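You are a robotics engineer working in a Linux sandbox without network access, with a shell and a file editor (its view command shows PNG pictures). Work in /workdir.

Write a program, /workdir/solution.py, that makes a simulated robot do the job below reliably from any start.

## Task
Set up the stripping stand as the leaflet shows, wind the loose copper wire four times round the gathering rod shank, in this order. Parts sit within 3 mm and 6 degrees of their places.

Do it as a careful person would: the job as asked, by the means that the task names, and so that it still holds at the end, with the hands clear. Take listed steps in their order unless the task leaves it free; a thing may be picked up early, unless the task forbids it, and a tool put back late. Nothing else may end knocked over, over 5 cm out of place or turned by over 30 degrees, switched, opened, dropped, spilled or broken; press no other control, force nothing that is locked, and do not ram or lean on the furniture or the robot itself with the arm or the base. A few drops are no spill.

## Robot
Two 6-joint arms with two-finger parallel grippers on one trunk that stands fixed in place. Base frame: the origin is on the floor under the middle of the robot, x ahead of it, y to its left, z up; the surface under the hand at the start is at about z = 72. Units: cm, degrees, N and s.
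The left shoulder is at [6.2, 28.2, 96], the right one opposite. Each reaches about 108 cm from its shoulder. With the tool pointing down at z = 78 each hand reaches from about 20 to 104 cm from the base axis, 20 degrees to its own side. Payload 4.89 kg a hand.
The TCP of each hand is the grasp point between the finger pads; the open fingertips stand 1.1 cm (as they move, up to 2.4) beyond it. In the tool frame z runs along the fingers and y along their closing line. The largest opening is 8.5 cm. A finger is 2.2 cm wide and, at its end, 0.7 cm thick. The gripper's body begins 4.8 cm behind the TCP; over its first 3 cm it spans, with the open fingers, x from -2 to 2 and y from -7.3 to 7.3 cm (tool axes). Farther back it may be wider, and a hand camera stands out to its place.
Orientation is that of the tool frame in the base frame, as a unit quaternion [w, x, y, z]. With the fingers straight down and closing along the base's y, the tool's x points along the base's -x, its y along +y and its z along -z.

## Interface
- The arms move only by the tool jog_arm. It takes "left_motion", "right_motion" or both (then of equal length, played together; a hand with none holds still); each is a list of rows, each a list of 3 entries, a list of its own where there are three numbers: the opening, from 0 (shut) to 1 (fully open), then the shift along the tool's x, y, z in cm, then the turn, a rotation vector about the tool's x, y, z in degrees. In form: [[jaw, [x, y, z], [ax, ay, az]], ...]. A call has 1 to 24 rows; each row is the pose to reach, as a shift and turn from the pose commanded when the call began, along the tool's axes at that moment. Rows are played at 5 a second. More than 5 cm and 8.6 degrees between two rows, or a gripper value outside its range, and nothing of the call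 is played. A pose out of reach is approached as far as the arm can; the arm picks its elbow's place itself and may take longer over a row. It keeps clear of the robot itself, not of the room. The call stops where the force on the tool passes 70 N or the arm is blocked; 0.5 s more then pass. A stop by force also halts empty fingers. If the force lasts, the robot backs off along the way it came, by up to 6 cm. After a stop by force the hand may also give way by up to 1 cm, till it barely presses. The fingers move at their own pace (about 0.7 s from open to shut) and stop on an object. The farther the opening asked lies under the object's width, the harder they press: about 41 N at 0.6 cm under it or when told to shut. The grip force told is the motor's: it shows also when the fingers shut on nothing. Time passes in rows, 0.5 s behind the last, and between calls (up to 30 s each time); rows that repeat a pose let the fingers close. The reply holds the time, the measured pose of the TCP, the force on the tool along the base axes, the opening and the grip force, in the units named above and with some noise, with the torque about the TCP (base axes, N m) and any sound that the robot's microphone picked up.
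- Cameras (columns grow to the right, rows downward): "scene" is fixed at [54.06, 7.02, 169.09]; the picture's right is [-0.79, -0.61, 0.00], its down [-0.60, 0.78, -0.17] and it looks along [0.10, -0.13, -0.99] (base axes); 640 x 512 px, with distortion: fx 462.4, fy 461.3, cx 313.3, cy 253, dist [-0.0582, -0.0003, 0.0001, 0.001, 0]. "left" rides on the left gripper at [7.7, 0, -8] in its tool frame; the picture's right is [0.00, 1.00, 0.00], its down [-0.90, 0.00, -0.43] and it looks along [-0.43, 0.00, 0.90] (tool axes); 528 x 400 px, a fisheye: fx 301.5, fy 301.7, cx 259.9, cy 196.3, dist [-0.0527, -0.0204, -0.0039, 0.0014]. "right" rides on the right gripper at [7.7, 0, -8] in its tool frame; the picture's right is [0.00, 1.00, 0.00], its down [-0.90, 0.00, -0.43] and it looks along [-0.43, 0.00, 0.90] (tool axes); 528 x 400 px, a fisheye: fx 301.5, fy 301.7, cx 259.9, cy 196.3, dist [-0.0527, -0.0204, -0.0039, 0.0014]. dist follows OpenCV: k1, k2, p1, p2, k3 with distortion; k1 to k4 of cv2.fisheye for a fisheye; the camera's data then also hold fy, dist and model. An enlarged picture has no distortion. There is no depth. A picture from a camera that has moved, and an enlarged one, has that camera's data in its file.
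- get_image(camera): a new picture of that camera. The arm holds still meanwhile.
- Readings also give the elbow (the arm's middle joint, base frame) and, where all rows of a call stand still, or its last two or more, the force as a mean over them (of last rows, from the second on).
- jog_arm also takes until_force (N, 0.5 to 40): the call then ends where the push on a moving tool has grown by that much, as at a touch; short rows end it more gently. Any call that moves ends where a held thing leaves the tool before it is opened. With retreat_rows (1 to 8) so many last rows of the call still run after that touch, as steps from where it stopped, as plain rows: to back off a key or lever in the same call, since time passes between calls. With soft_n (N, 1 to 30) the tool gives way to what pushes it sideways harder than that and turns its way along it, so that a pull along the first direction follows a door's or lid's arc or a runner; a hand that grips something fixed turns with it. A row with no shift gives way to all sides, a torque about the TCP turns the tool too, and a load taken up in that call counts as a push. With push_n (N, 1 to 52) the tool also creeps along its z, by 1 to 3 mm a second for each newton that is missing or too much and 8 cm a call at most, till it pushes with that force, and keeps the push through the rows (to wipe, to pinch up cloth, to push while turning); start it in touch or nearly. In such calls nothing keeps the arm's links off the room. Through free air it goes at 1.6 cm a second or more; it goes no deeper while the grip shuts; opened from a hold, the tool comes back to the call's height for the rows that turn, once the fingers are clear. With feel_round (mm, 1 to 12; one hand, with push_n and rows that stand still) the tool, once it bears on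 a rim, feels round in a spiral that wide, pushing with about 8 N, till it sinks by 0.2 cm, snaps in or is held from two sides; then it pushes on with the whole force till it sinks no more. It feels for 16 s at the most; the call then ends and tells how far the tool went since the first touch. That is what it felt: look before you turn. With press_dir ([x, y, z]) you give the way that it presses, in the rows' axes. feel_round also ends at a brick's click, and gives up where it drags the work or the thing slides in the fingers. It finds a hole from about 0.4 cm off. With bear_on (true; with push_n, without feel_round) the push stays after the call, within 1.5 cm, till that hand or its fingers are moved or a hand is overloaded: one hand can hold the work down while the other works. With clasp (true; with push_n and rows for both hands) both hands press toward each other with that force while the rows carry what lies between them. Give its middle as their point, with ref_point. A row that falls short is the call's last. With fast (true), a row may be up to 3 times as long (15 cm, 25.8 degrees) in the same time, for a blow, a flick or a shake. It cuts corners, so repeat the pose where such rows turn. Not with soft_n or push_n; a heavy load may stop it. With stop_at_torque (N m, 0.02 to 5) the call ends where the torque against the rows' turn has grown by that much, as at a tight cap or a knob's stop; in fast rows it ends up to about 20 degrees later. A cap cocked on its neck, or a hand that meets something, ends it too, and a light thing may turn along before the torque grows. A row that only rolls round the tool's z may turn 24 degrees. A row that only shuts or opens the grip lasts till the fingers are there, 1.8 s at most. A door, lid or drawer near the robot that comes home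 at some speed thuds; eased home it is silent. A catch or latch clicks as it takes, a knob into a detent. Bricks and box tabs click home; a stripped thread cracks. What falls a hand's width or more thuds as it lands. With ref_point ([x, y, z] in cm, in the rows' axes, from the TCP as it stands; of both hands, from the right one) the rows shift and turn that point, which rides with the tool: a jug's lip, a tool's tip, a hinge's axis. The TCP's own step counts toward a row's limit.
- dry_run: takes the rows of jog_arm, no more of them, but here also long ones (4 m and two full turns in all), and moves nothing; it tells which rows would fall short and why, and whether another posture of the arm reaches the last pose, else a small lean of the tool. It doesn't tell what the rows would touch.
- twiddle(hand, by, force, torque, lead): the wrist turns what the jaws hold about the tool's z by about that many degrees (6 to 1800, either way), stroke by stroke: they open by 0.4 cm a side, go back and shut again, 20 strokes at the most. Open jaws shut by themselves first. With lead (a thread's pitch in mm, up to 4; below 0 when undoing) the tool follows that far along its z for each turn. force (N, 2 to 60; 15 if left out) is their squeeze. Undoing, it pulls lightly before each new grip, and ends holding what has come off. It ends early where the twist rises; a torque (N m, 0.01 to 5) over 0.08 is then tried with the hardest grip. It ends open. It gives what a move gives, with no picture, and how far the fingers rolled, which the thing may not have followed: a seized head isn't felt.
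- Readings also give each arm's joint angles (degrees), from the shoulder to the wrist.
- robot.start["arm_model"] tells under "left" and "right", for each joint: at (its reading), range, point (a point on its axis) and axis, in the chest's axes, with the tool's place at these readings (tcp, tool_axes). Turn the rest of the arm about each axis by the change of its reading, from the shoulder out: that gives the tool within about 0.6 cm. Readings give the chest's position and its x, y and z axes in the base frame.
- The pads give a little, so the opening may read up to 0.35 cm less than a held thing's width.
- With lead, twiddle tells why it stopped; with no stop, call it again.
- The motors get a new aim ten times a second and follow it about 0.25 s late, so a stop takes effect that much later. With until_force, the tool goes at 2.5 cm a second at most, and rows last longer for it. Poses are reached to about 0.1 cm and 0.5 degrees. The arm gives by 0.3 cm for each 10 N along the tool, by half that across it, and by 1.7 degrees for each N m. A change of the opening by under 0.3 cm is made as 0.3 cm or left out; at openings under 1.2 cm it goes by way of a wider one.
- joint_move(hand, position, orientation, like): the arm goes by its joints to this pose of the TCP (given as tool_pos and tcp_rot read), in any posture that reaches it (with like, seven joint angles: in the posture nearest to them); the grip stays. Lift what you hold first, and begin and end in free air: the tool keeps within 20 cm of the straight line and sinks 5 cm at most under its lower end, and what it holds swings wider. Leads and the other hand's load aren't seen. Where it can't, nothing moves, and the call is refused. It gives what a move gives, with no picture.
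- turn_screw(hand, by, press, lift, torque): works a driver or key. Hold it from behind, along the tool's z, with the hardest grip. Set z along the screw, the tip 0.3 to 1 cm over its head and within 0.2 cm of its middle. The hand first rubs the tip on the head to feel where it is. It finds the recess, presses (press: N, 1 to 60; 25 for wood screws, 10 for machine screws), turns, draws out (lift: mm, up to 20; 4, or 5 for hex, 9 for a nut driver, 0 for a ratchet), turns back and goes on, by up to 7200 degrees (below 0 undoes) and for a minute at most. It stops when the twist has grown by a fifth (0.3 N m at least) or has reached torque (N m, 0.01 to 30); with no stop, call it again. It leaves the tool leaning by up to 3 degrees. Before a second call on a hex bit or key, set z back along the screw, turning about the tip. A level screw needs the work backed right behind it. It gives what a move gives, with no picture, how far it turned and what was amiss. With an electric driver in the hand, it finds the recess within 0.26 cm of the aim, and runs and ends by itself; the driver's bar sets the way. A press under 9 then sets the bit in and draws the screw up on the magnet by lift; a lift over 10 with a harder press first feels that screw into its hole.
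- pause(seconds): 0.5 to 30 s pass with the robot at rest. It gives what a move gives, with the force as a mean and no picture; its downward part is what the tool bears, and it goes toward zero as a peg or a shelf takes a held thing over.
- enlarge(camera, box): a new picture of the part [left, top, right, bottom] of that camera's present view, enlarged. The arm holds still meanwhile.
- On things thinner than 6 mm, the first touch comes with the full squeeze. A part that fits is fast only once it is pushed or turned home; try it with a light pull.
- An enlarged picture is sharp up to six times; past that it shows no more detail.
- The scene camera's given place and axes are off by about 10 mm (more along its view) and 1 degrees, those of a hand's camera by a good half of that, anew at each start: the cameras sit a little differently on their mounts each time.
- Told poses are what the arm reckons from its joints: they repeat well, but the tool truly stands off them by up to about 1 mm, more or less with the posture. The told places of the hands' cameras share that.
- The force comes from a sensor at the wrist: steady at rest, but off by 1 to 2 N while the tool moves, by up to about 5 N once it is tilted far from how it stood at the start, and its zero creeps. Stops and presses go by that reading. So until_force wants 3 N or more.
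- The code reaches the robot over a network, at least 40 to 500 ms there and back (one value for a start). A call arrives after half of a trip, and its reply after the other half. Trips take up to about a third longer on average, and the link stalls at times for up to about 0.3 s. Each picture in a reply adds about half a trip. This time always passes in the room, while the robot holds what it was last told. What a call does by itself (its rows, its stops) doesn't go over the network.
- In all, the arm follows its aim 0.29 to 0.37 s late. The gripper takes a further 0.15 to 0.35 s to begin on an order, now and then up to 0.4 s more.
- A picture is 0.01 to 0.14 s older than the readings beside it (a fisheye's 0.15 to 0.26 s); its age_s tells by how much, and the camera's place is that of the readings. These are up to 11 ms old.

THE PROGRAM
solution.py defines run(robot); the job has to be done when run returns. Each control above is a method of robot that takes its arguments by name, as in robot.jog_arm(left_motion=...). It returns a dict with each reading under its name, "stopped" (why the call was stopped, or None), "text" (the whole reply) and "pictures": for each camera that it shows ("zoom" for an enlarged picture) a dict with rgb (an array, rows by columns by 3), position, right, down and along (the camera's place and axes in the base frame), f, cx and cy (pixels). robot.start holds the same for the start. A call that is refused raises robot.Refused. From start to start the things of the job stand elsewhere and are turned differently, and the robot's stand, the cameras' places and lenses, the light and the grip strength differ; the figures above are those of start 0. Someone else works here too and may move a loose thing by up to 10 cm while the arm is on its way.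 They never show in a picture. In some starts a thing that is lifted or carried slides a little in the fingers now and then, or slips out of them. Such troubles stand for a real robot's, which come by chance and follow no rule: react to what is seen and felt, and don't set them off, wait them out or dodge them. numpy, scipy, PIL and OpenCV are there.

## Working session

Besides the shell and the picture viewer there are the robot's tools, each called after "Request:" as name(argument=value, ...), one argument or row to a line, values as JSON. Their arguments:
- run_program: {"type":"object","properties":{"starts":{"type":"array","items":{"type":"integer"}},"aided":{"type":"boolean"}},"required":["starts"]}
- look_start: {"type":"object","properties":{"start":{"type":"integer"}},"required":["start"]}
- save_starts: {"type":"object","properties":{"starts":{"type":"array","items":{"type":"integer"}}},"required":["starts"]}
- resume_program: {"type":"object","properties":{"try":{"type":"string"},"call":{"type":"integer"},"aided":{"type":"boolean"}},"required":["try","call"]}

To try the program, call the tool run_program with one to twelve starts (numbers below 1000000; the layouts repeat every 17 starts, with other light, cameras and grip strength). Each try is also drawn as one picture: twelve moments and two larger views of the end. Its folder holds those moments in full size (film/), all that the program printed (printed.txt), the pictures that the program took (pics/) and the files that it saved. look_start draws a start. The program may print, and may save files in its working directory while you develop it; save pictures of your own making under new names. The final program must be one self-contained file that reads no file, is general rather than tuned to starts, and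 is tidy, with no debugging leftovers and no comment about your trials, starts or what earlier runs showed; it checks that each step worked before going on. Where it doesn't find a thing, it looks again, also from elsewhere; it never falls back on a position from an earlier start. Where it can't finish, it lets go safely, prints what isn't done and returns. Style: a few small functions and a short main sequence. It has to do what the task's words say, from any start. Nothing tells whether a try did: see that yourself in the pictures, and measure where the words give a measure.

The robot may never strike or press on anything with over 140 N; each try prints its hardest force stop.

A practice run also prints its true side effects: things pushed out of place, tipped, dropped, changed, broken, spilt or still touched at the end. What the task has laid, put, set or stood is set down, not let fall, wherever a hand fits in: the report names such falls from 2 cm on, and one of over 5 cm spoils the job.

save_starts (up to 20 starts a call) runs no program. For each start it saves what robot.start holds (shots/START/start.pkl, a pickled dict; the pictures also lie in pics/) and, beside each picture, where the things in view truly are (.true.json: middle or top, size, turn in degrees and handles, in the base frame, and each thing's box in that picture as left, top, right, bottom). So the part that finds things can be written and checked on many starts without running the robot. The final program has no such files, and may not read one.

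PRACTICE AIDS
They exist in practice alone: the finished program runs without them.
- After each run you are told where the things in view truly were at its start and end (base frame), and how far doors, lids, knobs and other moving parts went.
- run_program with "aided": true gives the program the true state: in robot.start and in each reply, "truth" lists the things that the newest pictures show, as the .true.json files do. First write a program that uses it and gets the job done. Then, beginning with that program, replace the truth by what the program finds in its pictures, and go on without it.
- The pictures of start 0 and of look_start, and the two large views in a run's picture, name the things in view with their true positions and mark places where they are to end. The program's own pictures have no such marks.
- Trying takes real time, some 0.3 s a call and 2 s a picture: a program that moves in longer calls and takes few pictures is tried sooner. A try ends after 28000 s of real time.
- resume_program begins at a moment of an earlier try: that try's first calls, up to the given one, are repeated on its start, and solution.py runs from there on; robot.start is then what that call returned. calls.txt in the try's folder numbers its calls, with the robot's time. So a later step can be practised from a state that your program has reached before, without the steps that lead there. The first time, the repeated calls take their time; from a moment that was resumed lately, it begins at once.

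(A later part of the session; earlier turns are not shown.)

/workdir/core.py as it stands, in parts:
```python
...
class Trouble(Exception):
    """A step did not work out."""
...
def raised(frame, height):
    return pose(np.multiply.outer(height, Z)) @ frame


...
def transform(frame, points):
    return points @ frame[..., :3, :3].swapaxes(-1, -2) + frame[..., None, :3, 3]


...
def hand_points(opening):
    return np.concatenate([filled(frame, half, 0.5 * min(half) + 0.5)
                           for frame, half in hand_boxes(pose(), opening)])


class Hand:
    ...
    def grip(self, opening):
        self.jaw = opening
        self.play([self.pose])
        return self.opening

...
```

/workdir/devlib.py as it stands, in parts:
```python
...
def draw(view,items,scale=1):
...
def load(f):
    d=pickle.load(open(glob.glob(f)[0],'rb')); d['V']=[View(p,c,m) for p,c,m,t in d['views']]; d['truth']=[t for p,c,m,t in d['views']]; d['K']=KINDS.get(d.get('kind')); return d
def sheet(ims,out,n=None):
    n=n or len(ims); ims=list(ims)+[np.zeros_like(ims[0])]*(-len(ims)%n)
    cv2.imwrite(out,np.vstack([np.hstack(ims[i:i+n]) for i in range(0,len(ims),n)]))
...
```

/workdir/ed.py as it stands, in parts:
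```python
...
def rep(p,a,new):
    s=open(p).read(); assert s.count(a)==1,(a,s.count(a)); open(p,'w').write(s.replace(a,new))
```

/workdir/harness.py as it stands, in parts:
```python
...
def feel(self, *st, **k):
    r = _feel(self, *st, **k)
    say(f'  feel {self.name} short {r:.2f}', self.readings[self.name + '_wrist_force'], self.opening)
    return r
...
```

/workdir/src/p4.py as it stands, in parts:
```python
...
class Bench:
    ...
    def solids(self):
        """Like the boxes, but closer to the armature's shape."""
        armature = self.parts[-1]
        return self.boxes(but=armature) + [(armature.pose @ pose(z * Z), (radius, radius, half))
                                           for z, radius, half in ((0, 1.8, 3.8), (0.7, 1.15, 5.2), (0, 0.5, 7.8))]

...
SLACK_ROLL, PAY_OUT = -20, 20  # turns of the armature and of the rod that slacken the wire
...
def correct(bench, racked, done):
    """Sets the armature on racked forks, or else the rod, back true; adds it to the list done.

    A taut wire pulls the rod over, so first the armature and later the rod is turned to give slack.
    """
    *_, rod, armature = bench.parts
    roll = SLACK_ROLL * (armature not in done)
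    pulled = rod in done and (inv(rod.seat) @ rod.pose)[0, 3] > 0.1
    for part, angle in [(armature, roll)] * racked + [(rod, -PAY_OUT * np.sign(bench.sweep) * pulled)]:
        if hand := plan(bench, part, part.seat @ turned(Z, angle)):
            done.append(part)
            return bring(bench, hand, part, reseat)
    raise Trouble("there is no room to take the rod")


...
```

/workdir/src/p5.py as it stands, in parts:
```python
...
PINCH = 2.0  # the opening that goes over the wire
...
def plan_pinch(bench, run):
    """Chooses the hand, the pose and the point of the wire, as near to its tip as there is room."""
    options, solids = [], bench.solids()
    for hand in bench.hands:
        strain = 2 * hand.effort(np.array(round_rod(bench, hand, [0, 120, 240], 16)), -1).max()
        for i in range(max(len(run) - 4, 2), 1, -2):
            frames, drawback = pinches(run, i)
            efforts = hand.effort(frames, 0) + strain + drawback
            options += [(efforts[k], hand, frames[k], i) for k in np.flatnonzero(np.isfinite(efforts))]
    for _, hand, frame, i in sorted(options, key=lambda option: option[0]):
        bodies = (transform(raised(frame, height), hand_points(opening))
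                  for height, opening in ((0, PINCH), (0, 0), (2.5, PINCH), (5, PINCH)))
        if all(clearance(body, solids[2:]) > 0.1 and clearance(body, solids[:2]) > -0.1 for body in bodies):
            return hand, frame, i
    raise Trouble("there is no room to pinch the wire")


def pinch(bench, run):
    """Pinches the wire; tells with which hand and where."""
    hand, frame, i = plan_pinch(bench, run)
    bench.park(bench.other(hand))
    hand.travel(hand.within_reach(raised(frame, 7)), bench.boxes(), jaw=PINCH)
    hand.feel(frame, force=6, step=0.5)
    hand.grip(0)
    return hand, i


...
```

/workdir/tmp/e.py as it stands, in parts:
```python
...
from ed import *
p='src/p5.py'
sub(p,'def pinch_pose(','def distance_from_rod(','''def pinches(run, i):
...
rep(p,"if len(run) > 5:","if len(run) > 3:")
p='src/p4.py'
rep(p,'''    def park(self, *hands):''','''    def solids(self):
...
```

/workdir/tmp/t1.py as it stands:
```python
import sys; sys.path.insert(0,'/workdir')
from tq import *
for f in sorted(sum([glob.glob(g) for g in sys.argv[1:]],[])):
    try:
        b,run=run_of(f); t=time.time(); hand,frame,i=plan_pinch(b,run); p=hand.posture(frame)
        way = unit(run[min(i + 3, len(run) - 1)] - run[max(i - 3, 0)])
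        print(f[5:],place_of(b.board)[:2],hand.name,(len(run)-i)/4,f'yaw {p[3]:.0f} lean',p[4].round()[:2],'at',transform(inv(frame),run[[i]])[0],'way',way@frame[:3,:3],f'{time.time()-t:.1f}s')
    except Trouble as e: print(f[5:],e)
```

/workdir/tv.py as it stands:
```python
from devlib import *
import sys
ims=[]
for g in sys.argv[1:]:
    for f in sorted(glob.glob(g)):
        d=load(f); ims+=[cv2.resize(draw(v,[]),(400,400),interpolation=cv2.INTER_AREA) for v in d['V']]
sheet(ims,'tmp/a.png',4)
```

```bash
cd /workdir; ls runs | tail -3; grep -E "pinch|held|feel|\*" runs/052_start69/log.txt | cut -c1-150 | head -30; grep -E "pinch|held|feel|\*" runs/053_start74/log.txt | cut -c1-150; python3 tv.py 'runs/052_start69/f*_held.pkl' 'runs/052_start69/f*_coil.pkl' 'runs/053_start74/f*_coil.pkl'
```

```text
051_start96
052_start69
053_start74
[22|494] * seen 0.08,-0.01 0.07,-0.01 -0.02,0.01 0.00,0.00 true 0.02,0.03 0.02,-0.00
[42|549] * trace1 len 18.75 sweep -10..25 tip [15.1  7.  -4.5]
[45|568]   feel right short 0.03 [0.5, -0.7, 1.1] 1.96
[46|569]   pinch right 1.0 from tip, yaw 153 lean [-32. -24.   0.]
[52|591]   feel right short 0.03 [0.6, 0.0, -0.6] 0.0
[52|591] * drawn start 23 loose 6.1 -> [200.   17.1] [0.6, 0.0, -0.6]
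[53|600]   feel right short 0.07 [-1.2, -0.2, -0.9] 0.0
[54|600]   held True 120 [ -0.1 -16.5   4.8] [18.  0. -0.] [-1.2, -0.2, -0.9]
[56|623]   feel right short 0.04 [0.6, -0.3, 0.5] 0.0
[57|623]   held True 300 [-0.  14.8  4.8] [-18.   0.   0.] [0.6, -0.3, 0.5]
[59|643]   feel right short 0.02 [-0.5, 0.3, -0.5] 0.0
[60|643]   held True 480 [  0.  -13.2   4.8] [18. -0.  0.] [-0.5, 0.3, -0.5]
[62|662]   feel right short 0.10 [0.6, -0.8, 0.1] 0.0
[63|662]   held True 660 [ 0.1 11.5  4.8] [-18.   0.   0.] [0.6, -0.8, 0.1]
[65|678]   feel right short 0.05 [-1.0, 0.5, -0.7] 0.0
[66|678]   held True 840 [ 0.  -9.9  4.8] [18. -0.  0.] [-1.0, 0.5, -0.7]
[68|692]   feel right short 0.01 [0.8, -0.4, 0.2] 0.0
[69|692]   held True 1020 [0.  8.2 4.8] [-18.   0.   0.] [0.8, -0.4, 0.2]
[70|704]   feel right short 0.09 [-1.3, 0.3, -0.4] 0.0
[71|704]   held True 1200 [-0.1 -6.6  4.8] [18. -0.  0.] [-1.3, 0.3, -0.4]
[73|717]   feel right short 0.03 [-0.7, 0.8, -0.6] 0.0
[75|721]   feel right short 0.06 [0.2, -0.3, -0.7] 3.49
[97|772] * seen 0.09,0.03 0.08,-0.05 0.37,-0.09 -0.14,-0.07 true 0.42,-0.07 -0.08,-0.10
[101|783]   feel right short 0.05 [-0.2, -0.1, -0.3] 2.09
[104|787]   feel right short 0.51 [0.1, -0.2, -0.1] 0.99
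[126|836] * seen 0.11,0.02 0.06,-0.07 0.40,0.02 -0.16,-0.07 true 0.42,0.03 -0.08,-0.10
[130|848]   feel right short 0.07 [-0.5, -0.4, -0.2] 2.09
[133|852]   feel right short 0.45 [0.4, 0.2, -0.7] 0.99
[155|901] * seen 0.07,0.03 0.08,-0.06 0.03,0.05 -0.14,-0.06 true 0.02,0.03 -0.08,-0.10
[155|901] * trace11 len 3.75 sweep 1553..1555 tip [-1.8  3.9  5.1]
[22|416] * seen 0.09,-0.04 0.10,-0.01 -0.00,0.03 0.02,0.05 true 0.03,0.03 0.13,0.02
[22|416] * trace1 len 17.5 sweep -21..35 tip [8.6 5.9 0.7]
[25|444]   feel left short 1.72 [0.7, -0.2, -0.4] 2.03
[26|445]   pinch left 3.0 from tip, yaw -34 lean [-40. -16.   0.]
[30|455]   feel left short 0.08 [-0.1, -0.3, 0.2] 0.0
[30|455] * drawn start 40 loose 7.0 -> [110.   9.] [-0.1, -0.3, 0.2]
[32|459]   feel left short 0.06 [0.7, 0.0, -0.3] 3.48
[52|503] * seen 0.05,-0.00 0.06,-0.10 -0.00,0.04 -0.04,-0.28 true 0.03,0.03 0.03,-0.28
[57|518]   feel right short 0.06 [-0.7, -1.1, 0.9] 4.47
[60|524]   feel right short 0.48 [0.4, -1.5, 0.7] 2.32
[82|576] * seen 0.03,0.01 0.09,0.05 0.00,0.03 -0.06,-0.09 true 0.03,0.03 0.03,-0.08
[82|576] * trace3 len 17.0 sweep -26..36 tip [ 8.4  6.  -0.3]
[85|601]   feel left short 0.06 [0.1, -0.2, 0.7] 1.97
[86|602]   pinch left 3.0 from tip, yaw -2 lean [-16.   0.   0.]
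[89|610]   feel left short 0.10 [1.1, -1.1, -0.4] 0.0
[89|610] * drawn start 43 loose 7.0 -> [110.    8.8] [1.1, -1.1, -0.4]
[91|614]   feel left short 0.08 [0.2, -0.3, -0.6] 3.48
[111|658] * seen 0.02,-0.02 0.12,-0.11 -0.01,0.02 0.08,-0.25 true 0.03,0.03 0.13,-0.28
[116|672]   feel right short 0.04 [-0.5, -1.1, 0.1] 4.41
[119|678]   feel right short 0.55 [0.7, -0.6, -1.5] 2.32
[141|731] * seen 0.05,-0.01 0.12,0.06 -0.02,0.02 0.04,0.03 true 0.03,0.03 0.13,0.02
[141|731] * trace5 len 18.5 sweep -24..69 tip [3.4 8.8 3.6]
[144|753]   feel left short 0.08 [-0.8, -0.7, 1.7] 2.0
[145|754]   pinch left 1.0 from tip, yaw 0 lean [ 0. 32. -0.]
[149|765]   feel left short 0.08 [0.6, 0.7, -0.7] 0.0
[149|765] * drawn start 73 loose 11.4 -> [200.   17.1] [0.6, 0.7, -0.7]
[150|775]   feel left short 0.06 [-1.5, 0.5, -0.5] 0.0
[151|775]   held True 120 [ -0.1 -16.5   4.9] [16. -3.  0.] [-1.5, 0.5, -0.5]
[153|797]   feel left short 0.06 [0.8, -1.1, 0.0] 0.0
[154|797]   held True 300 [ 0.1 14.9  4.8] [-18.   0.   0.] [0.8, -1.1, 0.0]
[156|818]   feel left short 0.05 [-1.8, 0.5, 0.0] 0.0
[157|818]   held True 480 [ -0.  -13.2   4.8] [18. -0.  0.] [-1.8, 0.5, 0.0]
[159|837]   feel left short 0.07 [1.1, -0.8, 0.4] 0.0
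[160|837]   held True 660 [-0.  11.5  4.8] [-18.   0.   0.] [1.1, -0.8, 0.4]
[162|854]   feel left short 0.07 [-1.6, 0.1, 0.2] 0.0
[163|854]   held True 840 [ 0.  -9.9  4.8] [18. -0.  0.] [-1.6, 0.1, 0.2]
[165|868]   feel left short 0.04 [0.4, -0.5, 0.7] 0.0
[166|868]   held True 1020 [-0.   8.3  4.8] [-18.   0.   0.] [0.4, -0.5, 0.7]
[167|880]   feel left short 0.07 [-1.8, -0.3, -0.4] 0.0
[168|880]   held True 1200 [ 0.  -6.6  4.9] [18. -0.  0.] [-1.8, -0.3, -0.4]
[170|893]   feel left short 0.01 [-0.9, 0.9, 0.2] 0.0
[172|897]   feel left short 0.03 [-0.3, -0.1, 0.1] 3.48
[193|945] * seen 0.04,0.06 0.09,-0.01 0.05,0.05 -0.14,0.06 true 0.03,0.03 -0.07,0.02
[193|945] * trace13 len 4.25 sweep 1557..1574 tip [-3.   3.   5.5]
```

View /workdir/tmp/a.png

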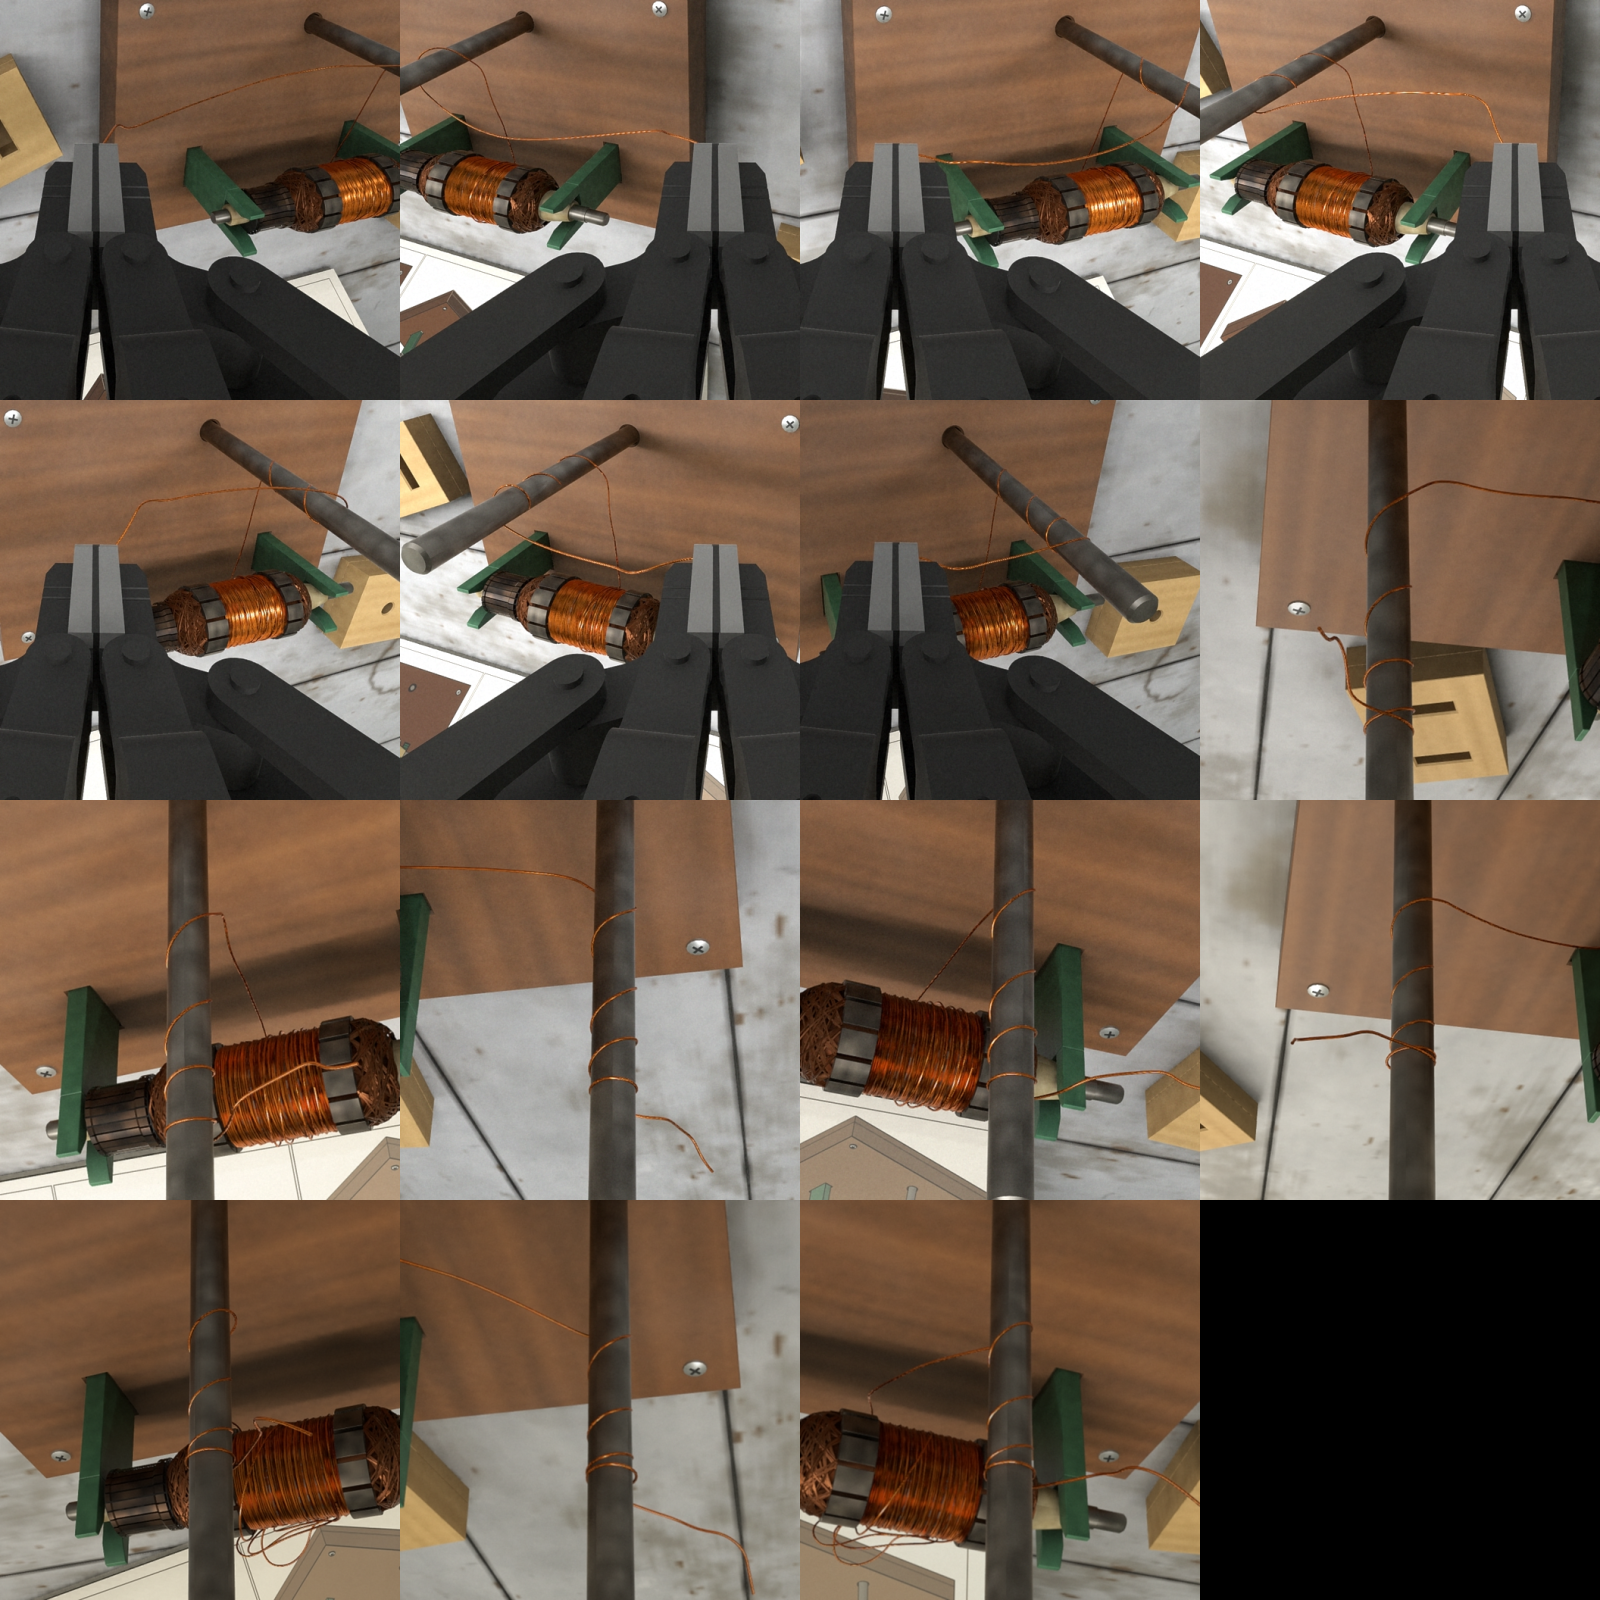

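```bash
cd /workdir && python3 - <<'E'
from ed import *
p='src/p5.py'
rep(p,'''        bodies = (transform(raised(frame, height), hand_points(opening))
                  for height, opening in ((0, PINCH), (0, 0), (2.5, PINCH), (5, PINCH)))
''','''        bodies = (transform(raised(frame, heights), hand_points(opening))
                  for heights, opening in ((0, PINCH), (0, 0), (np.arange(0.5, 7, 0.5), PINCH)))
''')
rep(p,'''    hand.feel(frame, force=6, step=0.5)
    hand.grip(0)''','''    if hand.feel(frame, force=6, step=0.5) > 0.6:
        raise Trouble("something is in the way of the wire")
    hand.grip(0)''')
p='src/p4.py'
rep(p,"(0, 0.5, 7.8))]","(0, 0.6, 8))]")
rep(p,"roll = SLACK_ROLL * (armature not in done)","roll = SLACK_ROLL * (armature not in done and bench.sweep != 0)")
E
./build.sh harness.py tmp/snip.py; python3 tmp/t1.py 'runs/051_start74/*wire.pkl' 'runs/051_start91/f044_wire.pkl' 'runs/033_start57/f025_wire.pkl' 'runs/053_*/f00*wire.pkl'
```

```text
1204 main.py
033_start57/f025_wire.pkl [73.8 -0. ] left 3.5 yaw 15 lean [-16.  -0.] at [-0.6 -0.1  2.1] way [-1.  -0.  -0.1] 4.9s
051_start74/f027_wire.pkl [73.8 -0. ] left 4.0 yaw -3 lean [-24.  -8.] at [-0.7 -0.1  2.1] way [-0.7 -0.  -0.7] 8.0s
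051_start74/f028_wire.pkl [73.8 -0. ] left 3.5 yaw -12 lean [-24.  -8.] at [-0.7 -0.1  2.1] way [-0.7 -0.  -0.7] 6.3s
051_start74/f029_wire.pkl [73.8 -0. ] left 4.0 yaw -7 lean [-24.  -8.] at [-0.7 -0.1  2.1] way [-0.6  0.  -0.8] 7.8s
051_start91/f044_wire.pkl [73.7 -0. ] left 2.5 yaw -13 lean [-40.   8.] at [-0.6 -0.2  2.1] way [-0.9  0.  -0.5] 2.6s
053_start74/f001_wire.pkl [73.8 -0. ] left 4.0 yaw -9 lean [-24.  -8.] at [-0.7 -0.1  2.1] way [-0.7 -0.  -0.7] 7.6s
053_start74/f003_wire.pkl [73.8 -0. ] left 3.0 yaw -3 lean [-16.  -8.] at [-0.7 -0.1  2.1] way [-0.8 -0.  -0.6] 4.2s
053_start74/f005_wire.pkl [73.8 -0. ] left 1.0 yaw 1 lean [ 0. 24.] at [0.1 0.  2.1] way [-0.9 -0.  -0.5] 0.2s
```

Request:
run_program(
  starts=[102,103,104,105,106,107,108,109,110,111,112,113],
)

```text
start 102: the program ran to its end; ended at 930 s after 310 calls; force stops 0; side effects: none; picture: runs/054_start102/film.png
truly, at the start (base frame, cm): stand fork middle [70.8, -25.5, 77.2], turned -56.0 degrees; stand fork middle [73.6, -29.6, 77.2], turned -56.0 degrees; gathering rod middle [86.5, 11.1, 80.5], turned -105.0 degrees; scorched armature middle [70.3, 22.6, 73.8], turned -63.0 degrees; loose copper wire middle [68.3, 22.3, 73.4]; gathering rod shank top [86.5, 11.1, 80.5], turned 180.0 degrees; slotted block middle [72.2, -27.6, 73.1], turned -56.0 degrees; rod block middle [86.5, 11.1, 73.4], turned -105.0 degrees
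truly, at the end (base frame, cm): stand fork middle [77.3, 0.8, 77.0], turned -90.0 degrees; stand fork middle [77.3, -10.9, 77.0], turned -90.0 degrees; gathering rod middle [68.8, -4.1, 80.6], turned -113.0 degrees; scorched armature middle [77.4, -4.6, 79.6], turned -90.0 degrees; loose copper wire middle [74.7, -4.1, 80.4]; gathering rod shank top [68.8, -4.1, 80.6], turned -32.0 degrees; slotted block middle [72.2, -27.6, 73.1], turned -56.0 degrees
[109|300]    ! stopped in row 10 (left hand): the held thing left the tool; the commanded pose is now the measured one []
Trouble: the left arm was stopped on its way.
[167|459] * seen 0.08,0.07 0.04,-0.04 0.01,0.00 -0.05,-0.14
[187|518] * trace28 len 17.25 sweep -25..-33 tip [ 0.8 -0.5 10.4]
[195|550] * drawn start -68 loose 10.3 -> [-200.   17.] [1.2, -0.6, 0.3]
[240|740] * seen 0.08,0.11 0.05,-0.17 0.35,0.02 0.08,-0.29
[270|816] * seen 0.03,-0.04 0.06,-0.01 0.28,0.15 -0.00,-0.08
[299|888] * seen 0.08,-0.04 0.09,0.00 0.09,-0.06 -0.00,-0.08
[299|888] * trace38 len 4.5 sweep -1535..-1550 tip [-1.5 -4.2  6. ]
The stand is set up and the wire is wound.
[310|929] end real 1177s pictures 98

start 103: the program ran to its end; ended at 717 s after 264 calls; force stops 0; side effects: none; picture: runs/054_start103/film.png
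truly, at the start (base frame, cm): stand fork middle [68.5, -27.3, 77.2], turned -68.0 degrees; stand fork middle [70.4, -31.9, 77.2], turned -68.0 degrees; gathering rod middle [80.2, 9.3, 80.5], turned -95.0 degrees; scorched armature middle [62.6, 14.3, 73.8], turned -107.0 degrees; loose copper wire middle [61.0, 15.5, 73.4]; gathering rod shank top [80.2, 9.3, 80.5], turned -95.0 degrees; slotted block middle [69.4, -29.6, 73.1], turned -68.0 degrees; rod block middle [80.2, 9.3, 73.4], turned -95.0 degrees
truly, at the end (base frame, cm): stand fork middle [72.3, -4.2, 77.0], turned -90.0 degrees; stand fork middle [72.3, -15.9, 77.0], turned -90.0 degrees; gathering rod middle [63.9, -9.0, 80.6], turned -116.0 degrees; scorched armature middle [72.3, -9.6, 79.6], turned -90.0 degrees; loose copper wire middle [69.7, -9.2, 80.5]; gathering rod shank top [63.9, -9.0, 80.6], turned 16.0 degrees; slotted block middle [69.4, -29.6, 73.1], turned -68.0 degrees
[145|350] * seen 0.09,-0.05 0.11,-0.06 0.05,0.04 -0.07,-0.04
[145|350] * trace25 len 18.25 sweep -22..-279 tip [ 1.1  6.8 -3. ]
[151|377] * drawn start -276 loose 11.5 -> [-275.8   16.4] [-0.6, -2.8, -0.4]
[194|546] * seen 0.12,0.11 0.08,-0.12 0.34,0.07 0.03,-0.33
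[224|614] * seen 0.11,-0.03 0.06,-0.00 0.34,0.07 -0.03,-0.06
[253|679] * seen 0.13,-0.03 0.10,0.03 0.10,0.04 -0.01,-0.06
[253|679] * trace34 len 3.0 sweep -1574..-1578 tip [-2.6 -2.3  5.5]
The stand is set up and the wire is wound.
[264|717] end real 948s pictures 82

start 104: the program ran to its end; ended at 800 s after 267 calls; force stops 0; side effects: none; picture: runs/054_start104/film.png
truly, at the start (base frame, cm): stand fork middle [84.4, -24.7, 77.2], turned -95.0 degrees; stand fork middle [84.0, -29.7, 77.2], turned -95.0 degrees; gathering rod middle [87.3, 14.4, 80.5], turned -124.0 degrees; scorched armature middle [64.5, 16.3, 73.8], turned -102.0 degrees; loose copper wire middle [62.8, 17.4, 73.4]; gathering rod shank top [87.3, 14.4, 80.5], turned -104.0 degrees; rod block middle [87.3, 14.4, 73.4], turned -124.0 degrees
truly, at the end (base frame, cm): stand fork middle [77.3, 0.8, 77.0], turned -90.0 degrees; stand fork middle [77.3, -10.8, 77.0], turned -90.0 degrees; gathering rod middle [68.8, -4.0, 80.6], turned -137.0 degrees; scorched armature middle [77.3, -4.5, 79.6], turned -90.0 degrees; loose copper wire middle [74.6, -4.1, 80.6]; gathering rod shank top [68.8, -4.0, 80.6], turned -14.0 degrees
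[149|407] * seen 0.09,-0.02 0.16,0.01 0.02,0.04 0.01,0.13
[149|407] * trace27 len 18.0 sweep -20..-279 tip [ 1.2  7.1 -2.9]
[154|434] * drawn start -276 loose 11.2 -> [-276.5   16.3] [-0.4, -1.9, 1.9]
[197|612] * seen 0.09,0.11 0.07,-0.13 0.31,0.04 -0.10,-0.30
[227|689] * seen 0.08,-0.09 0.07,0.05 0.24,0.07 -0.02,-0.03
[256|760] * seen 0.08,-0.06 0.09,0.07 0.01,0.00 -0.06,-0.04
[256|760] * trace36 len 3.75 sweep -1575..-1563 tip [-2.2 -3.3  5.5]
The stand is set up and the wire is wound.
[267|800] end real 1041s pictures 84

start 105: the program ran to its end; ended at 843 s after 294 calls; force stops 0; side effects: none; picture: runs/054_start105/film.png
truly, at the start (base frame, cm): stand fork middle [80.0, -14.1, 77.2], turned -106.0 degrees; stand fork middle [78.7, -18.9, 77.2], turned -106.0 degrees; gathering rod middle [82.1, 26.4, 80.5], turned -122.0 degrees; scorched armature middle [61.7, 23.1, 73.8], turned -179.0 degrees; loose copper wire middle [62.4, 25.0, 73.4]; gathering rod shank top [82.1, 26.4, 80.5], turned -117.0 degrees; rod block middle [82.1, 26.4, 73.4], turned -122.0 degrees
truly, at the end (base frame, cm): stand fork middle [72.3, 10.8, 77.0], turned -90.0 degrees; stand fork middle [72.3, -0.9, 77.0], turned -90.0 degrees; gathering rod middle [63.8, 6.0, 80.6], turned -117.0 degrees; scorched armature middle [72.3, 5.5, 79.6], turned -90.0 degrees; loose copper wire middle [69.7, 6.0, 80.6]; gathering rod shank top [63.8, 6.0, 80.6], turned -16.0 degrees
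[147|384] * seen 0.10,-0.08 0.15,-0.02 0.00,0.02 -0.09,-0.05
[147|384] * trace27 len 18.25 sweep -22..-279 tip [ 1.   6.8 -2.8]
[153|415] * drawn start -276 loose 11.5 -> [-275.9   16.3] [-0.5, -2.7, 0.9]
[195|589] * seen 0.05,0.14 0.09,-0.13 0.23,0.32 -0.10,-0.31
[225|664] * seen 0.03,-0.08 0.12,-0.00 0.35,0.08 -0.06,0.03
[254|734] * seen 0.05,-0.11 0.08,0.01 0.31,0.08 -0.06,0.02
[283|803] * seen 0.02,-0.10 0.13,0.01 0.11,-0.07 -0.05,0.03
[283|803] * trace37 len 3.75 sweep -1559..-1551 tip [-1.4 -3.6  5.4]
The stand is set up and the wire is wound.
[294|843] end real 1044s pictures 93

start 106: the program ran to its end; ended at 744 s after 269 calls; force stops 0; side effects: none; picture: runs/054_start106/film.png
truly, at the start (base frame, cm): stand fork middle [88.3, -21.6, 77.2], turned -121.0 degrees; stand fork middle [85.7, -25.9, 77.2], turned -121.0 degrees; gathering rod middle [93.2, 23.4, 80.5], turned -78.0 degrees; scorched armature middle [74.2, 19.4, 73.8], turned -141.0 degrees; loose copper wire middle [73.5, 21.3, 73.4]; gathering rod shank top [93.2, 23.4, 80.5], turned -69.0 degrees
truly, at the end (base frame, cm): stand fork middle [87.3, -6.0, 77.0], turned -90.0 degrees; stand fork middle [87.3, 5.8, 77.0], turned -90.0 degrees; gathering rod middle [78.9, 1.0, 80.6], turned -92.0 degrees; scorched armature middle [87.3, 0.4, 79.6], turned -90.0 degrees; loose copper wire middle [84.7, 0.7, 80.6]; gathering rod shank top [78.9, 1.0, 80.6], turned 9.0 degrees
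[146|361] * seen 0.14,-0.00 0.14,0.02 0.01,0.04 -0.00,-0.11
[146|361] * trace25 len 18.25 sweep -22..-280 tip [ 1.2  6.8 -3. ]
[152|392] * drawn start -277 loose 11.3 -> [-276.8   16. ] [-0.5, -1.0, -0.8]
[195|558] * seen 0.08,0.12 0.05,-0.15 0.31,0.24 -0.08,-0.30
[227|634] * seen 0.14,-0.00 0.10,-0.09 0.28,0.28 -0.03,-0.07
[258|705] * seen 0.06,0.05 0.10,-0.07 0.09,0.04 -0.06,-0.08
[258|705] * trace34 len 3.75 sweep -1563..-1573 tip [-2.7 -2.9  5.4]
The stand is set up and the wire is wound.
[269|744] end real 953s pictures 82

start 107: the program ran to its end; ended at 771 s after 289 calls; force stops 0; side effects: none; picture: runs/054_start107/film.png
truly, at the start (base frame, cm): stand fork middle [85.5, -19.1, 77.2], turned -87.0 degrees; stand fork middle [85.7, -24.1, 77.2], turned -87.0 degrees; gathering rod middle [83.8, 24.7, 80.5], turned -76.0 degrees; scorched armature middle [90.9, 6.4, 73.8], turned -138.0 degrees; loose copper wire middle [90.1, 8.3, 73.4]; gathering rod shank top [83.8, 24.7, 80.5], turned 0.0 degrees; rod block middle [83.8, 24.7, 73.4], turned -76.0 degrees; slotted block middle [85.6, -21.6, 73.1], turned -87.0 degrees
truly, at the end (base frame, cm): stand fork middle [77.3, 5.8, 77.0], turned -90.0 degrees; stand fork middle [77.3, -5.9, 77.0], turned -90.0 degrees; gathering rod middle [68.9, 0.9, 80.6], turned -73.0 degrees; scorched armature middle [77.3, 0.4, 79.6], turned -90.0 degrees; loose copper wire middle [74.7, 1.0, 80.6]; gathering rod shank top [68.9, 0.9, 80.6], turned -8.0 degrees
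[143|348] * seen 0.13,0.01 0.05,-0.05 0.04,-0.01 -0.07,-0.16
[143|348] * trace25 len 18.25 sweep -23..-279 tip [ 1.1  6.7 -2.9]
[149|378] * drawn start -276 loose 11.4 -> [-276.1   16.3] [-0.5, -1.7, -1.0]
[191|542] * seen 0.15,0.12 0.05,-0.12 0.33,0.07 -0.17,-0.32
[220|608] * seen 0.09,-0.02 0.05,-0.01 0.27,0.21 0.00,-0.08
[249|671] * seen 0.10,-0.04 0.05,0.01 0.22,0.05 -0.00,-0.07
[278|733] * seen 0.11,-0.02 0.07,0.02 0.10,-0.01 -0.01,-0.07
[278|733] * trace35 len 4.25 sweep -1554..-1551 tip [-1.5 -3.8  5.6]
The stand is set up and the wire is wound.
[289|771] end real 1001s pictures 91

start 108: the program ran to its end; ended at 1117 s after 410 calls; force stops 0; side effects: none; picture: runs/054_start108/film.png
truly, at the start (base frame, cm): stand fork middle [59.1, -19.2, 77.2], turned -58.0 degrees; stand fork middle [61.7, -23.4, 77.2], turned -58.0 degrees; gathering rod middle [83.2, 17.9, 80.5], turned -80.0 degrees; scorched armature middle [67.5, 17.2, 73.8], turned 21.0 degrees; loose copper wire middle [67.5, 17.5, 73.9]; gathering rod shank top [83.2, 17.9, 80.5], turned -76.0 degrees; slotted block middle [60.4, -21.3, 73.1], turned -58.0 degrees; rod block middle [83.2, 17.9, 73.4], turned -80.0 degrees
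truly, at the end (base frame, cm): stand fork middle [77.3, 5.9, 77.0], turned -90.0 degrees; stand fork middle [77.3, -5.9, 77.0], turned -90.0 degrees; gathering rod middle [68.9, 1.2, 80.6], turned -157.0 degrees; scorched armature middle [77.2, 0.4, 79.6], turned -89.0 degrees; loose copper wire middle [75.1, 0.8, 81.5]; gathering rod shank top [68.9, 1.2, 80.6], turned 69.0 degrees; slotted block middle [60.4, -21.3, 73.1], turned -58.0 degrees
[143|369] * seen 0.09,-0.08 0.13,-0.00 -0.02,-0.02 -0.03,-0.00
[143|369] * trace25 len 17.25 sweep -30..35 tip [7.4 5.2 1. ]
[150|408] * drawn start 46 loose 7.0 -> [110.   9.] [0.8, -2.4, -0.7]
[172|455] * seen 0.04,-0.09 0.14,-0.09 -0.02,-0.00 -0.03,-0.04
[172|455] * trace26 len 18.25 sweep -25..64 tip [2.8 5.8 3.4]
[180|490] * drawn start 71 loose 11.3 -> [200.  17.] [1.3, 0.1, -0.6]
[224|669] * seen 0.13,0.03 0.11,-0.01 0.01,-0.01 -0.20,-0.18
[254|742] * seen 0.08,-0.03 0.10,-0.01 0.18,0.21 -0.09,0.12
[283|808] * seen 0.09,-0.04 0.11,-0.06 0.13,0.21 -0.14,0.05
[312|876] * seen 0.08,-0.00 0.09,-0.07 0.10,0.27 -0.14,0.03
[341|943] * seen 0.09,0.06 0.13,-0.06 0.11,0.32 -0.15,0.01
[370|1010] * seen 0.05,0.09 0.11,-0.06 0.08,0.30 -0.15,-0.02
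[399|1077] * seen 0.06,0.13 0.09,-0.01 0.09,0.21 -0.15,-0.06
[399|1077] * trace40 len 4.75 sweep 1565..1569 tip [-3.2  3.9  4.8]
The stand is set up and the wire is wound.
[410|1117] end real 1361s pictures 127

start 109: the program ran to its end; ended at 811 s after 292 calls; force stops 0; side effects: none; picture: runs/054_start109/film.png
truly, at the start (base frame, cm): stand fork middle [90.2, -19.3, 77.2], turned -125.0 degrees; stand fork middle [87.4, -23.4, 77.2], turned -125.0 degrees; gathering rod middle [94.4, 17.6, 80.5], turned -108.0 degrees; scorched armature middle [72.9, 25.2, 73.8], turned -119.0 degrees; loose copper wire middle [71.6, 26.7, 73.4]; gathering rod shank top [94.4, 17.6, 80.5], turned 180.0 degrees
truly, at the end (base frame, cm): stand fork middle [82.3, -5.9, 77.0], turned -90.0 degrees; stand fork middle [82.3, 5.8, 77.0], turned -90.0 degrees; gathering rod middle [73.8, 1.0, 80.6], turned -99.0 degrees; scorched armature middle [82.3, 0.5, 79.6], turned -90.0 degrees; loose copper wire middle [79.7, 1.0, 80.6]; gathering rod shank top [73.8, 1.0, 80.6], turned 32.0 degrees
[145|365] * seen 0.10,0.01 0.12,0.01 0.03,-0.01 0.07,-0.08
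[145|365] * trace25 len 18.25 sweep -21..-280 tip [ 1.2  6.9 -3. ]
[151|395] * drawn start -277 loose 11.3 -> [-277.2   16.1] [0.7, -2.0, 0.4]
[193|562] * seen 0.06,0.17 0.10,-0.13 0.21,0.28 -0.11,-0.30
[223|636] * seen 0.10,-0.02 0.08,0.03 0.32,0.05 -0.03,0.01
[252|704] * seen 0.13,-0.03 0.07,0.02 0.34,0.01 -0.03,0.00
[281|771] * seen 0.12,-0.00 0.09,0.06 0.04,0.04 -0.02,0.00
[281|771] * trace35 len 3.75 sweep -1572..-1555 tip [-1.7 -3.5  5.4]
The stand is set up and the wire is wound.
[292|810] end real 1014s pictures 91

start 110: the program ran to its end; ended at 863 s after 319 calls; force stops 0; side effects: none; picture: runs/054_start110/film.png
truly, at the start (base frame, cm): stand fork middle [75.3, -26.9, 77.2], turned -65.0 degrees; stand fork middle [77.4, -31.4, 77.2], turned -65.0 degrees; gathering rod middle [82.4, 14.1, 80.5], turned -86.0 degrees; scorched armature middle [70.7, 11.6, 73.8], turned -75.0 degrees; loose copper wire middle [68.6, 11.7, 73.4]; gathering rod shank top [82.4, 14.1, 80.5], turned -88.0 degrees; slotted block middle [76.3, -29.1, 73.1], turned -65.0 degrees; rod block middle [82.4, 14.1, 73.4], turned -86.0 degrees
truly, at the end (base frame, cm): stand fork middle [77.3, -4.2, 77.0], turned -90.0 degrees; stand fork middle [77.3, -15.8, 77.0], turned -90.0 degrees; gathering rod middle [68.8, -9.0, 80.6], turned -59.0 degrees; scorched armature middle [77.3, -9.6, 79.6], turned -90.0 degrees; loose copper wire middle [74.7, -8.9, 80.6]; gathering rod shank top [68.8, -9.0, 80.6], turned -1.0 degrees; slotted block middle [76.3, -29.1, 73.1], turned -65.0 degrees
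[143|356] * seen 0.09,-0.07 0.07,-0.02 -0.00,-0.02 0.06,0.06
[143|356] * trace25 len 18.25 sweep -20..-280 tip [ 1.2  7.  -2.6]
[148|381] * drawn start -277 loose 11.4 -> [-277.5   16.4] [0.3, -2.3, -1.0]
[191|553] * seen 0.06,0.14 0.02,-0.15 0.36,0.05 -0.18,-0.30
[221|624] * seen 0.08,-0.04 0.09,-0.01 0.36,0.04 -0.01,-0.08
[250|692] * seen 0.09,-0.04 0.02,0.03 0.32,0.07 -0.03,-0.08
[279|758] * seen 0.07,-0.03 0.03,0.04 0.34,-0.13 -0.02,-0.08
[308|824] * seen 0.05,-0.01 0.04,0.04 0.04,0.04 -0.04,-0.08
[308|824] * trace36 len 3.75 sweep -1541..-1533 tip [-0.2 -3.7  5.5]
The stand is set up and the wire is wound.
[319|862] end real 1055s pictures 100

start 111: the program ran to its end; ended at 732 s after 235 calls; force stops 0; side effects: none; picture: runs/054_start111/film.png
truly, at the start (base frame, cm): stand fork middle [79.1, -27.7, 77.2], turned -121.0 degrees; stand fork middle [76.5, -31.9, 77.2], turned -121.0 degrees; gathering rod middle [87.9, 21.2, 80.5], turned -105.0 degrees; scorched armature middle [75.3, 10.4, 73.8], turned -158.0 degrees; loose copper wire middle [75.2, 12.4, 73.4]; gathering rod shank top [87.9, 21.2, 80.5], turned -99.0 degrees; slotted block middle [77.8, -29.8, 73.1], turned -121.0 degrees; rod block middle [87.9, 21.2, 73.4], turned -105.0 degrees
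truly, at the end (base frame, cm): stand fork middle [82.3, -10.9, 77.0], turned -90.0 degrees; stand fork middle [82.3, 0.8, 77.0], turned -90.0 degrees; gathering rod middle [73.9, -4.0, 80.6], turned -116.0 degrees; scorched armature middle [82.3, -4.5, 79.6], turned -90.0 degrees; loose copper wire middle [79.7, -4.1, 80.6]; gathering rod shank top [73.9, -4.0, 80.6], turned 8.0 degrees
[146|401] * seen 0.13,-0.06 0.11,-0.04 0.04,0.04 -0.01,-0.04
[146|401] * trace25 len 18.0 sweep -21..-279 tip [ 1.1  6.9 -2.9]
[151|428] * drawn start -276 loose 11.1 -> [-276.2   16.3] [-0.4, -1.7, -0.6]
[194|610] * seen 0.08,0.12 0.04,-0.12 0.32,0.10 -0.10,-0.31
[224|690] * seen 0.10,-0.02 0.10,0.01 0.15,0.01 -0.07,0.00
[224|690] * trace33 len 3.75 sweep -1571..-1564 tip [-2.1 -3.1  5.6]
The stand is set up and the wire is wound.
[235|732] end real 963s pictures 73

start 112: the program ran to its end; ended at 750 s after 263 calls; force stops 0; side effects: none; picture: runs/054_start112/film.png
truly, at the start (base frame, cm): stand fork middle [75.4, -25.8, 77.2], turned -126.0 degrees; stand fork middle [72.4, -29.8, 77.2], turned -126.0 degrees; gathering rod middle [78.2, 12.6, 80.5], turned -81.0 degrees; scorched armature middle [61.4, 16.4, 73.8], turned 170.0 degrees; loose copper wire middle [62.4, 18.1, 73.4]; gathering rod shank top [78.2, 12.6, 80.5], turned 0.0 degrees; rod block middle [78.2, 12.6, 73.4], turned -81.0 degrees
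truly, at the end (base frame, cm): stand fork middle [72.3, 0.8, 77.0], turned -90.0 degrees; stand fork middle [72.3, -10.8, 77.0], turned -90.0 degrees; gathering rod middle [63.8, -4.0, 80.6], turned -98.0 degrees; scorched armature middle [72.2, -4.5, 79.6], turned -90.0 degrees; loose copper wire middle [69.6, -4.1, 80.6]; gathering rod shank top [63.8, -4.0, 80.6], turned 2.0 degrees; slotted block middle [73.9, -27.8, 73.1], turned -125.0 degrees
[144|366] * seen 0.05,0.06 0.06,-0.02 -0.02,0.02 -0.11,-0.17
[174|439] * seen 0.06,-0.01 0.06,0.02 -0.02,0.02 -0.09,-0.03
[174|439] * trace26 len 18.0 sweep -22..-280 tip [ 1.2  6.9 -2.8]
[179|465] * drawn start -277 loose 11.3 -> [-276.8   16.3] [-0.2, -1.5, -0.9]
[222|638] * seen 0.03,0.10 0.06,-0.09 0.09,0.02 -0.15,-0.31
[252|710] * seen 0.06,0.02 0.07,0.08 0.03,0.02 -0.10,0.05
[252|710] * trace34 len 3.75 sweep -1576..-1572 tip [-2.8 -3.1  5.5]
The stand is set up and the wire is wound.
[263|750] end real 991s pictures 82

start 113: the program ran to its end; ended at 1117 s after 417 calls; force stops 0; side effects: none; picture: runs/054_start113/film.png
truly, at the start (base frame, cm): stand fork middle [75.4, -22.7, 77.2], turned -101.0 degrees; stand fork middle [74.5, -27.6, 77.2], turned -101.0 degrees; gathering rod middle [95.1, 20.4, 80.5], turned -88.0 degrees; scorched armature middle [74.5, 11.9, 73.8], turned 48.0 degrees; loose copper wire middle [72.4, 10.3, 73.6]; gathering rod shank top [95.1, 20.4, 80.5], turned -88.0 degrees; slotted block middle [75.0, -25.2, 73.1], turned -101.0 degrees
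truly, at the end (base frame, cm): stand fork middle [87.3, 0.8, 77.0], turned -90.0 degrees; stand fork middle [87.3, -11.0, 77.0], turned -90.0 degrees; gathering rod middle [79.0, -4.1, 80.6], turned -150.0 degrees; scorched armature middle [87.3, -4.7, 79.6], turned -89.0 degrees; loose copper wire middle [84.0, -3.6, 79.9]; gathering rod shank top [79.0, -4.1, 80.6], turned -29.0 degrees
[147|375] * seen 0.07,0.03 0.04,-0.02 0.01,0.00 -0.07,0.05
[172|446] * trace25 len 18.0 sweep 23..53 tip [ 8.8 11.4 -1.1]
[180|473] * drawn start 54 loose 11.2 -> [200.   13.7] [0.3, -0.3, 0.4]
[223|629] * seen 0.11,0.13 0.10,-0.09 0.22,-0.21 -0.20,-0.23
[254|706] * seen 0.08,-0.01 0.07,0.02 0.25,-0.14 -0.05,-0.03
[284|778] * seen 0.06,-0.03 0.08,-0.05 0.26,-0.15 -0.14,-0.21
[315|854] * seen 0.10,-0.03 0.07,0.03 0.26,-0.16 -0.02,-0.07
[345|928] * seen 0.06,-0.04 0.07,-0.08 0.18,-0.21 -0.10,-0.23
[376|1004] * seen 0.09,-0.01 0.09,0.03 0.31,-0.07 -0.03,-0.03
[406|1077] * seen 0.06,-0.04 0.07,-0.09 0.18,-0.12 -0.08,-0.21
[406|1077] * trace38 len 1.5 sweep 1516..1529 tip [0.  2.  5.3]
The stand is set up and the wire is wound.
[417|1117] end real 1265s pictures 126
```

```bash
cd /workdir; rm -rf src_v8; cp -r src src_v8; cat > tc.py <<'E'
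# tc.py runglob: two close-ups of each coil
from devlib import *
import sys
ims=[]
for f in sorted(glob.glob(sys.argv[1]+'/f*_coil.pkl')):
    d=load(f)
    for v in (d['V'][1],d['V'][-2]):
        im=cv2.resize(draw(v,[]),(520,520),interpolation=cv2.INTER_AREA)[:,160:360].copy(); cv2.putText(im,f.split('/')[1][9:],(5,20),0,.7,(0,255,255),2); ims.append(im)
sheet(ims,'tmp/a.png',8)
E
python3 tc.py 'runs/054_*'; grep -E "plan|feel|\*|fit.*rod" runs/054_start108/log.txt | tail -32 | cut -c1-150
```

```text
[203|621]   feel left short 0.06 [0.3, -1.3, -0.1] 3.49
[224|669] * seen 0.13,0.03 0.11,-0.01 0.01,-0.01 -0.20,-0.18
[224|669] plan right w 2.4 pick yaw 89 lean [ -1. -15.   0.] place yaw 90 lean [-0.  5.  0.] 0.0s
[229|684]   feel right short 0.09 [0.8, 0.7, 0.0] 4.39
[232|689]   feel right short 0.55 [0.7, -0.1, -2.0] 2.38
[254|742] * seen 0.08,-0.03 0.10,-0.01 0.18,0.21 -0.09,0.12
[254|742] plan left w 1.0 pick yaw -29 lean [-2.  1.  0.] place yaw -30 lean [-0.  0.  0.] 0.0s
[257|752]   fit35 rod [0.53] moved [ 0.12 -0.03  0.02] [-1.  -2.1  0.8] 
[259|758]   feel left short 0.05 [-0.3, 0.1, -0.5] 2.05
[262|763]   feel left short 0.49 [0.6, -0.2, -0.5] 1.01
[283|808] * seen 0.09,-0.04 0.11,-0.06 0.13,0.21 -0.14,0.05
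[283|808] plan left w 1.0 pick yaw -14 lean [-1.  1.  0.] place yaw -35 lean [-0.  0.  0.] 0.0s
[286|819]   fit36 rod [0.52] moved [0.04 0.06 0.12] [-0.5 -2.  -0.1] 
[288|825]   feel left short 0.09 [-0.5, -0.1, 0.9] 2.12
[291|830]   feel left short 0.49 [-0.1, 0.3, 0.6] 1.01
[312|876] * seen 0.08,-0.00 0.09,-0.07 0.10,0.27 -0.14,0.03
[312|876] plan left w 1.0 pick yaw -14 lean [-2.  1.  0.] place yaw -35 lean [-0.  0.  0.] 0.0s
[315|886]   fit37 rod [0.54] moved [0.13 0.07 0.02] [-0.6 -2.3  0.1] 
[317|892]   feel left short 0.03 [-0.3, -0.3, -0.3] 2.12
[320|897]   feel left short 0.54 [0.1, -0.5, 0.2] 1.01
[341|943] * seen 0.09,0.06 0.13,-0.06 0.11,0.32 -0.15,0.01
[341|943] plan left w 1.0 pick yaw -12 lean [-3.  0.  0.] place yaw -35 lean [-0.  0.  0.] 0.0s
[344|953]   fit38 rod [0.53] moved [ 0.12  0.05 -0.01] [-0.7 -2.   0.8] 
[346|959]   feel left short 0.10 [0.1, -0.3, -0.3] 2.12
[349|964]   feel left short 0.44 [-0.5, 0.3, -0.1] 1.01
[370|1010] * seen 0.05,0.09 0.11,-0.06 0.08,0.30 -0.15,-0.02
[370|1010] plan left w 1.0 pick yaw -16 lean [-3.  0.  0.] place yaw -15 lean [-0.  0.  0.] 0.0s
[373|1021]   fit39 rod [0.54] moved [ 0.14  0.05 -0.  ] [-0.8 -2.2  0.8] 
[375|1027]   feel left short 0.08 [-0.1, -0.2, -0.2] 2.12
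[378|1032]   feel left short 0.79 [0.6, -0.1, -0.2] 1.01
[399|1077] * seen 0.06,0.13 0.09,-0.01 0.09,0.21 -0.15,-0.06
[399|1077] * trace40 len 4.75 sweep 1565..1569 tip [-3.2  3.9  4.8]
```

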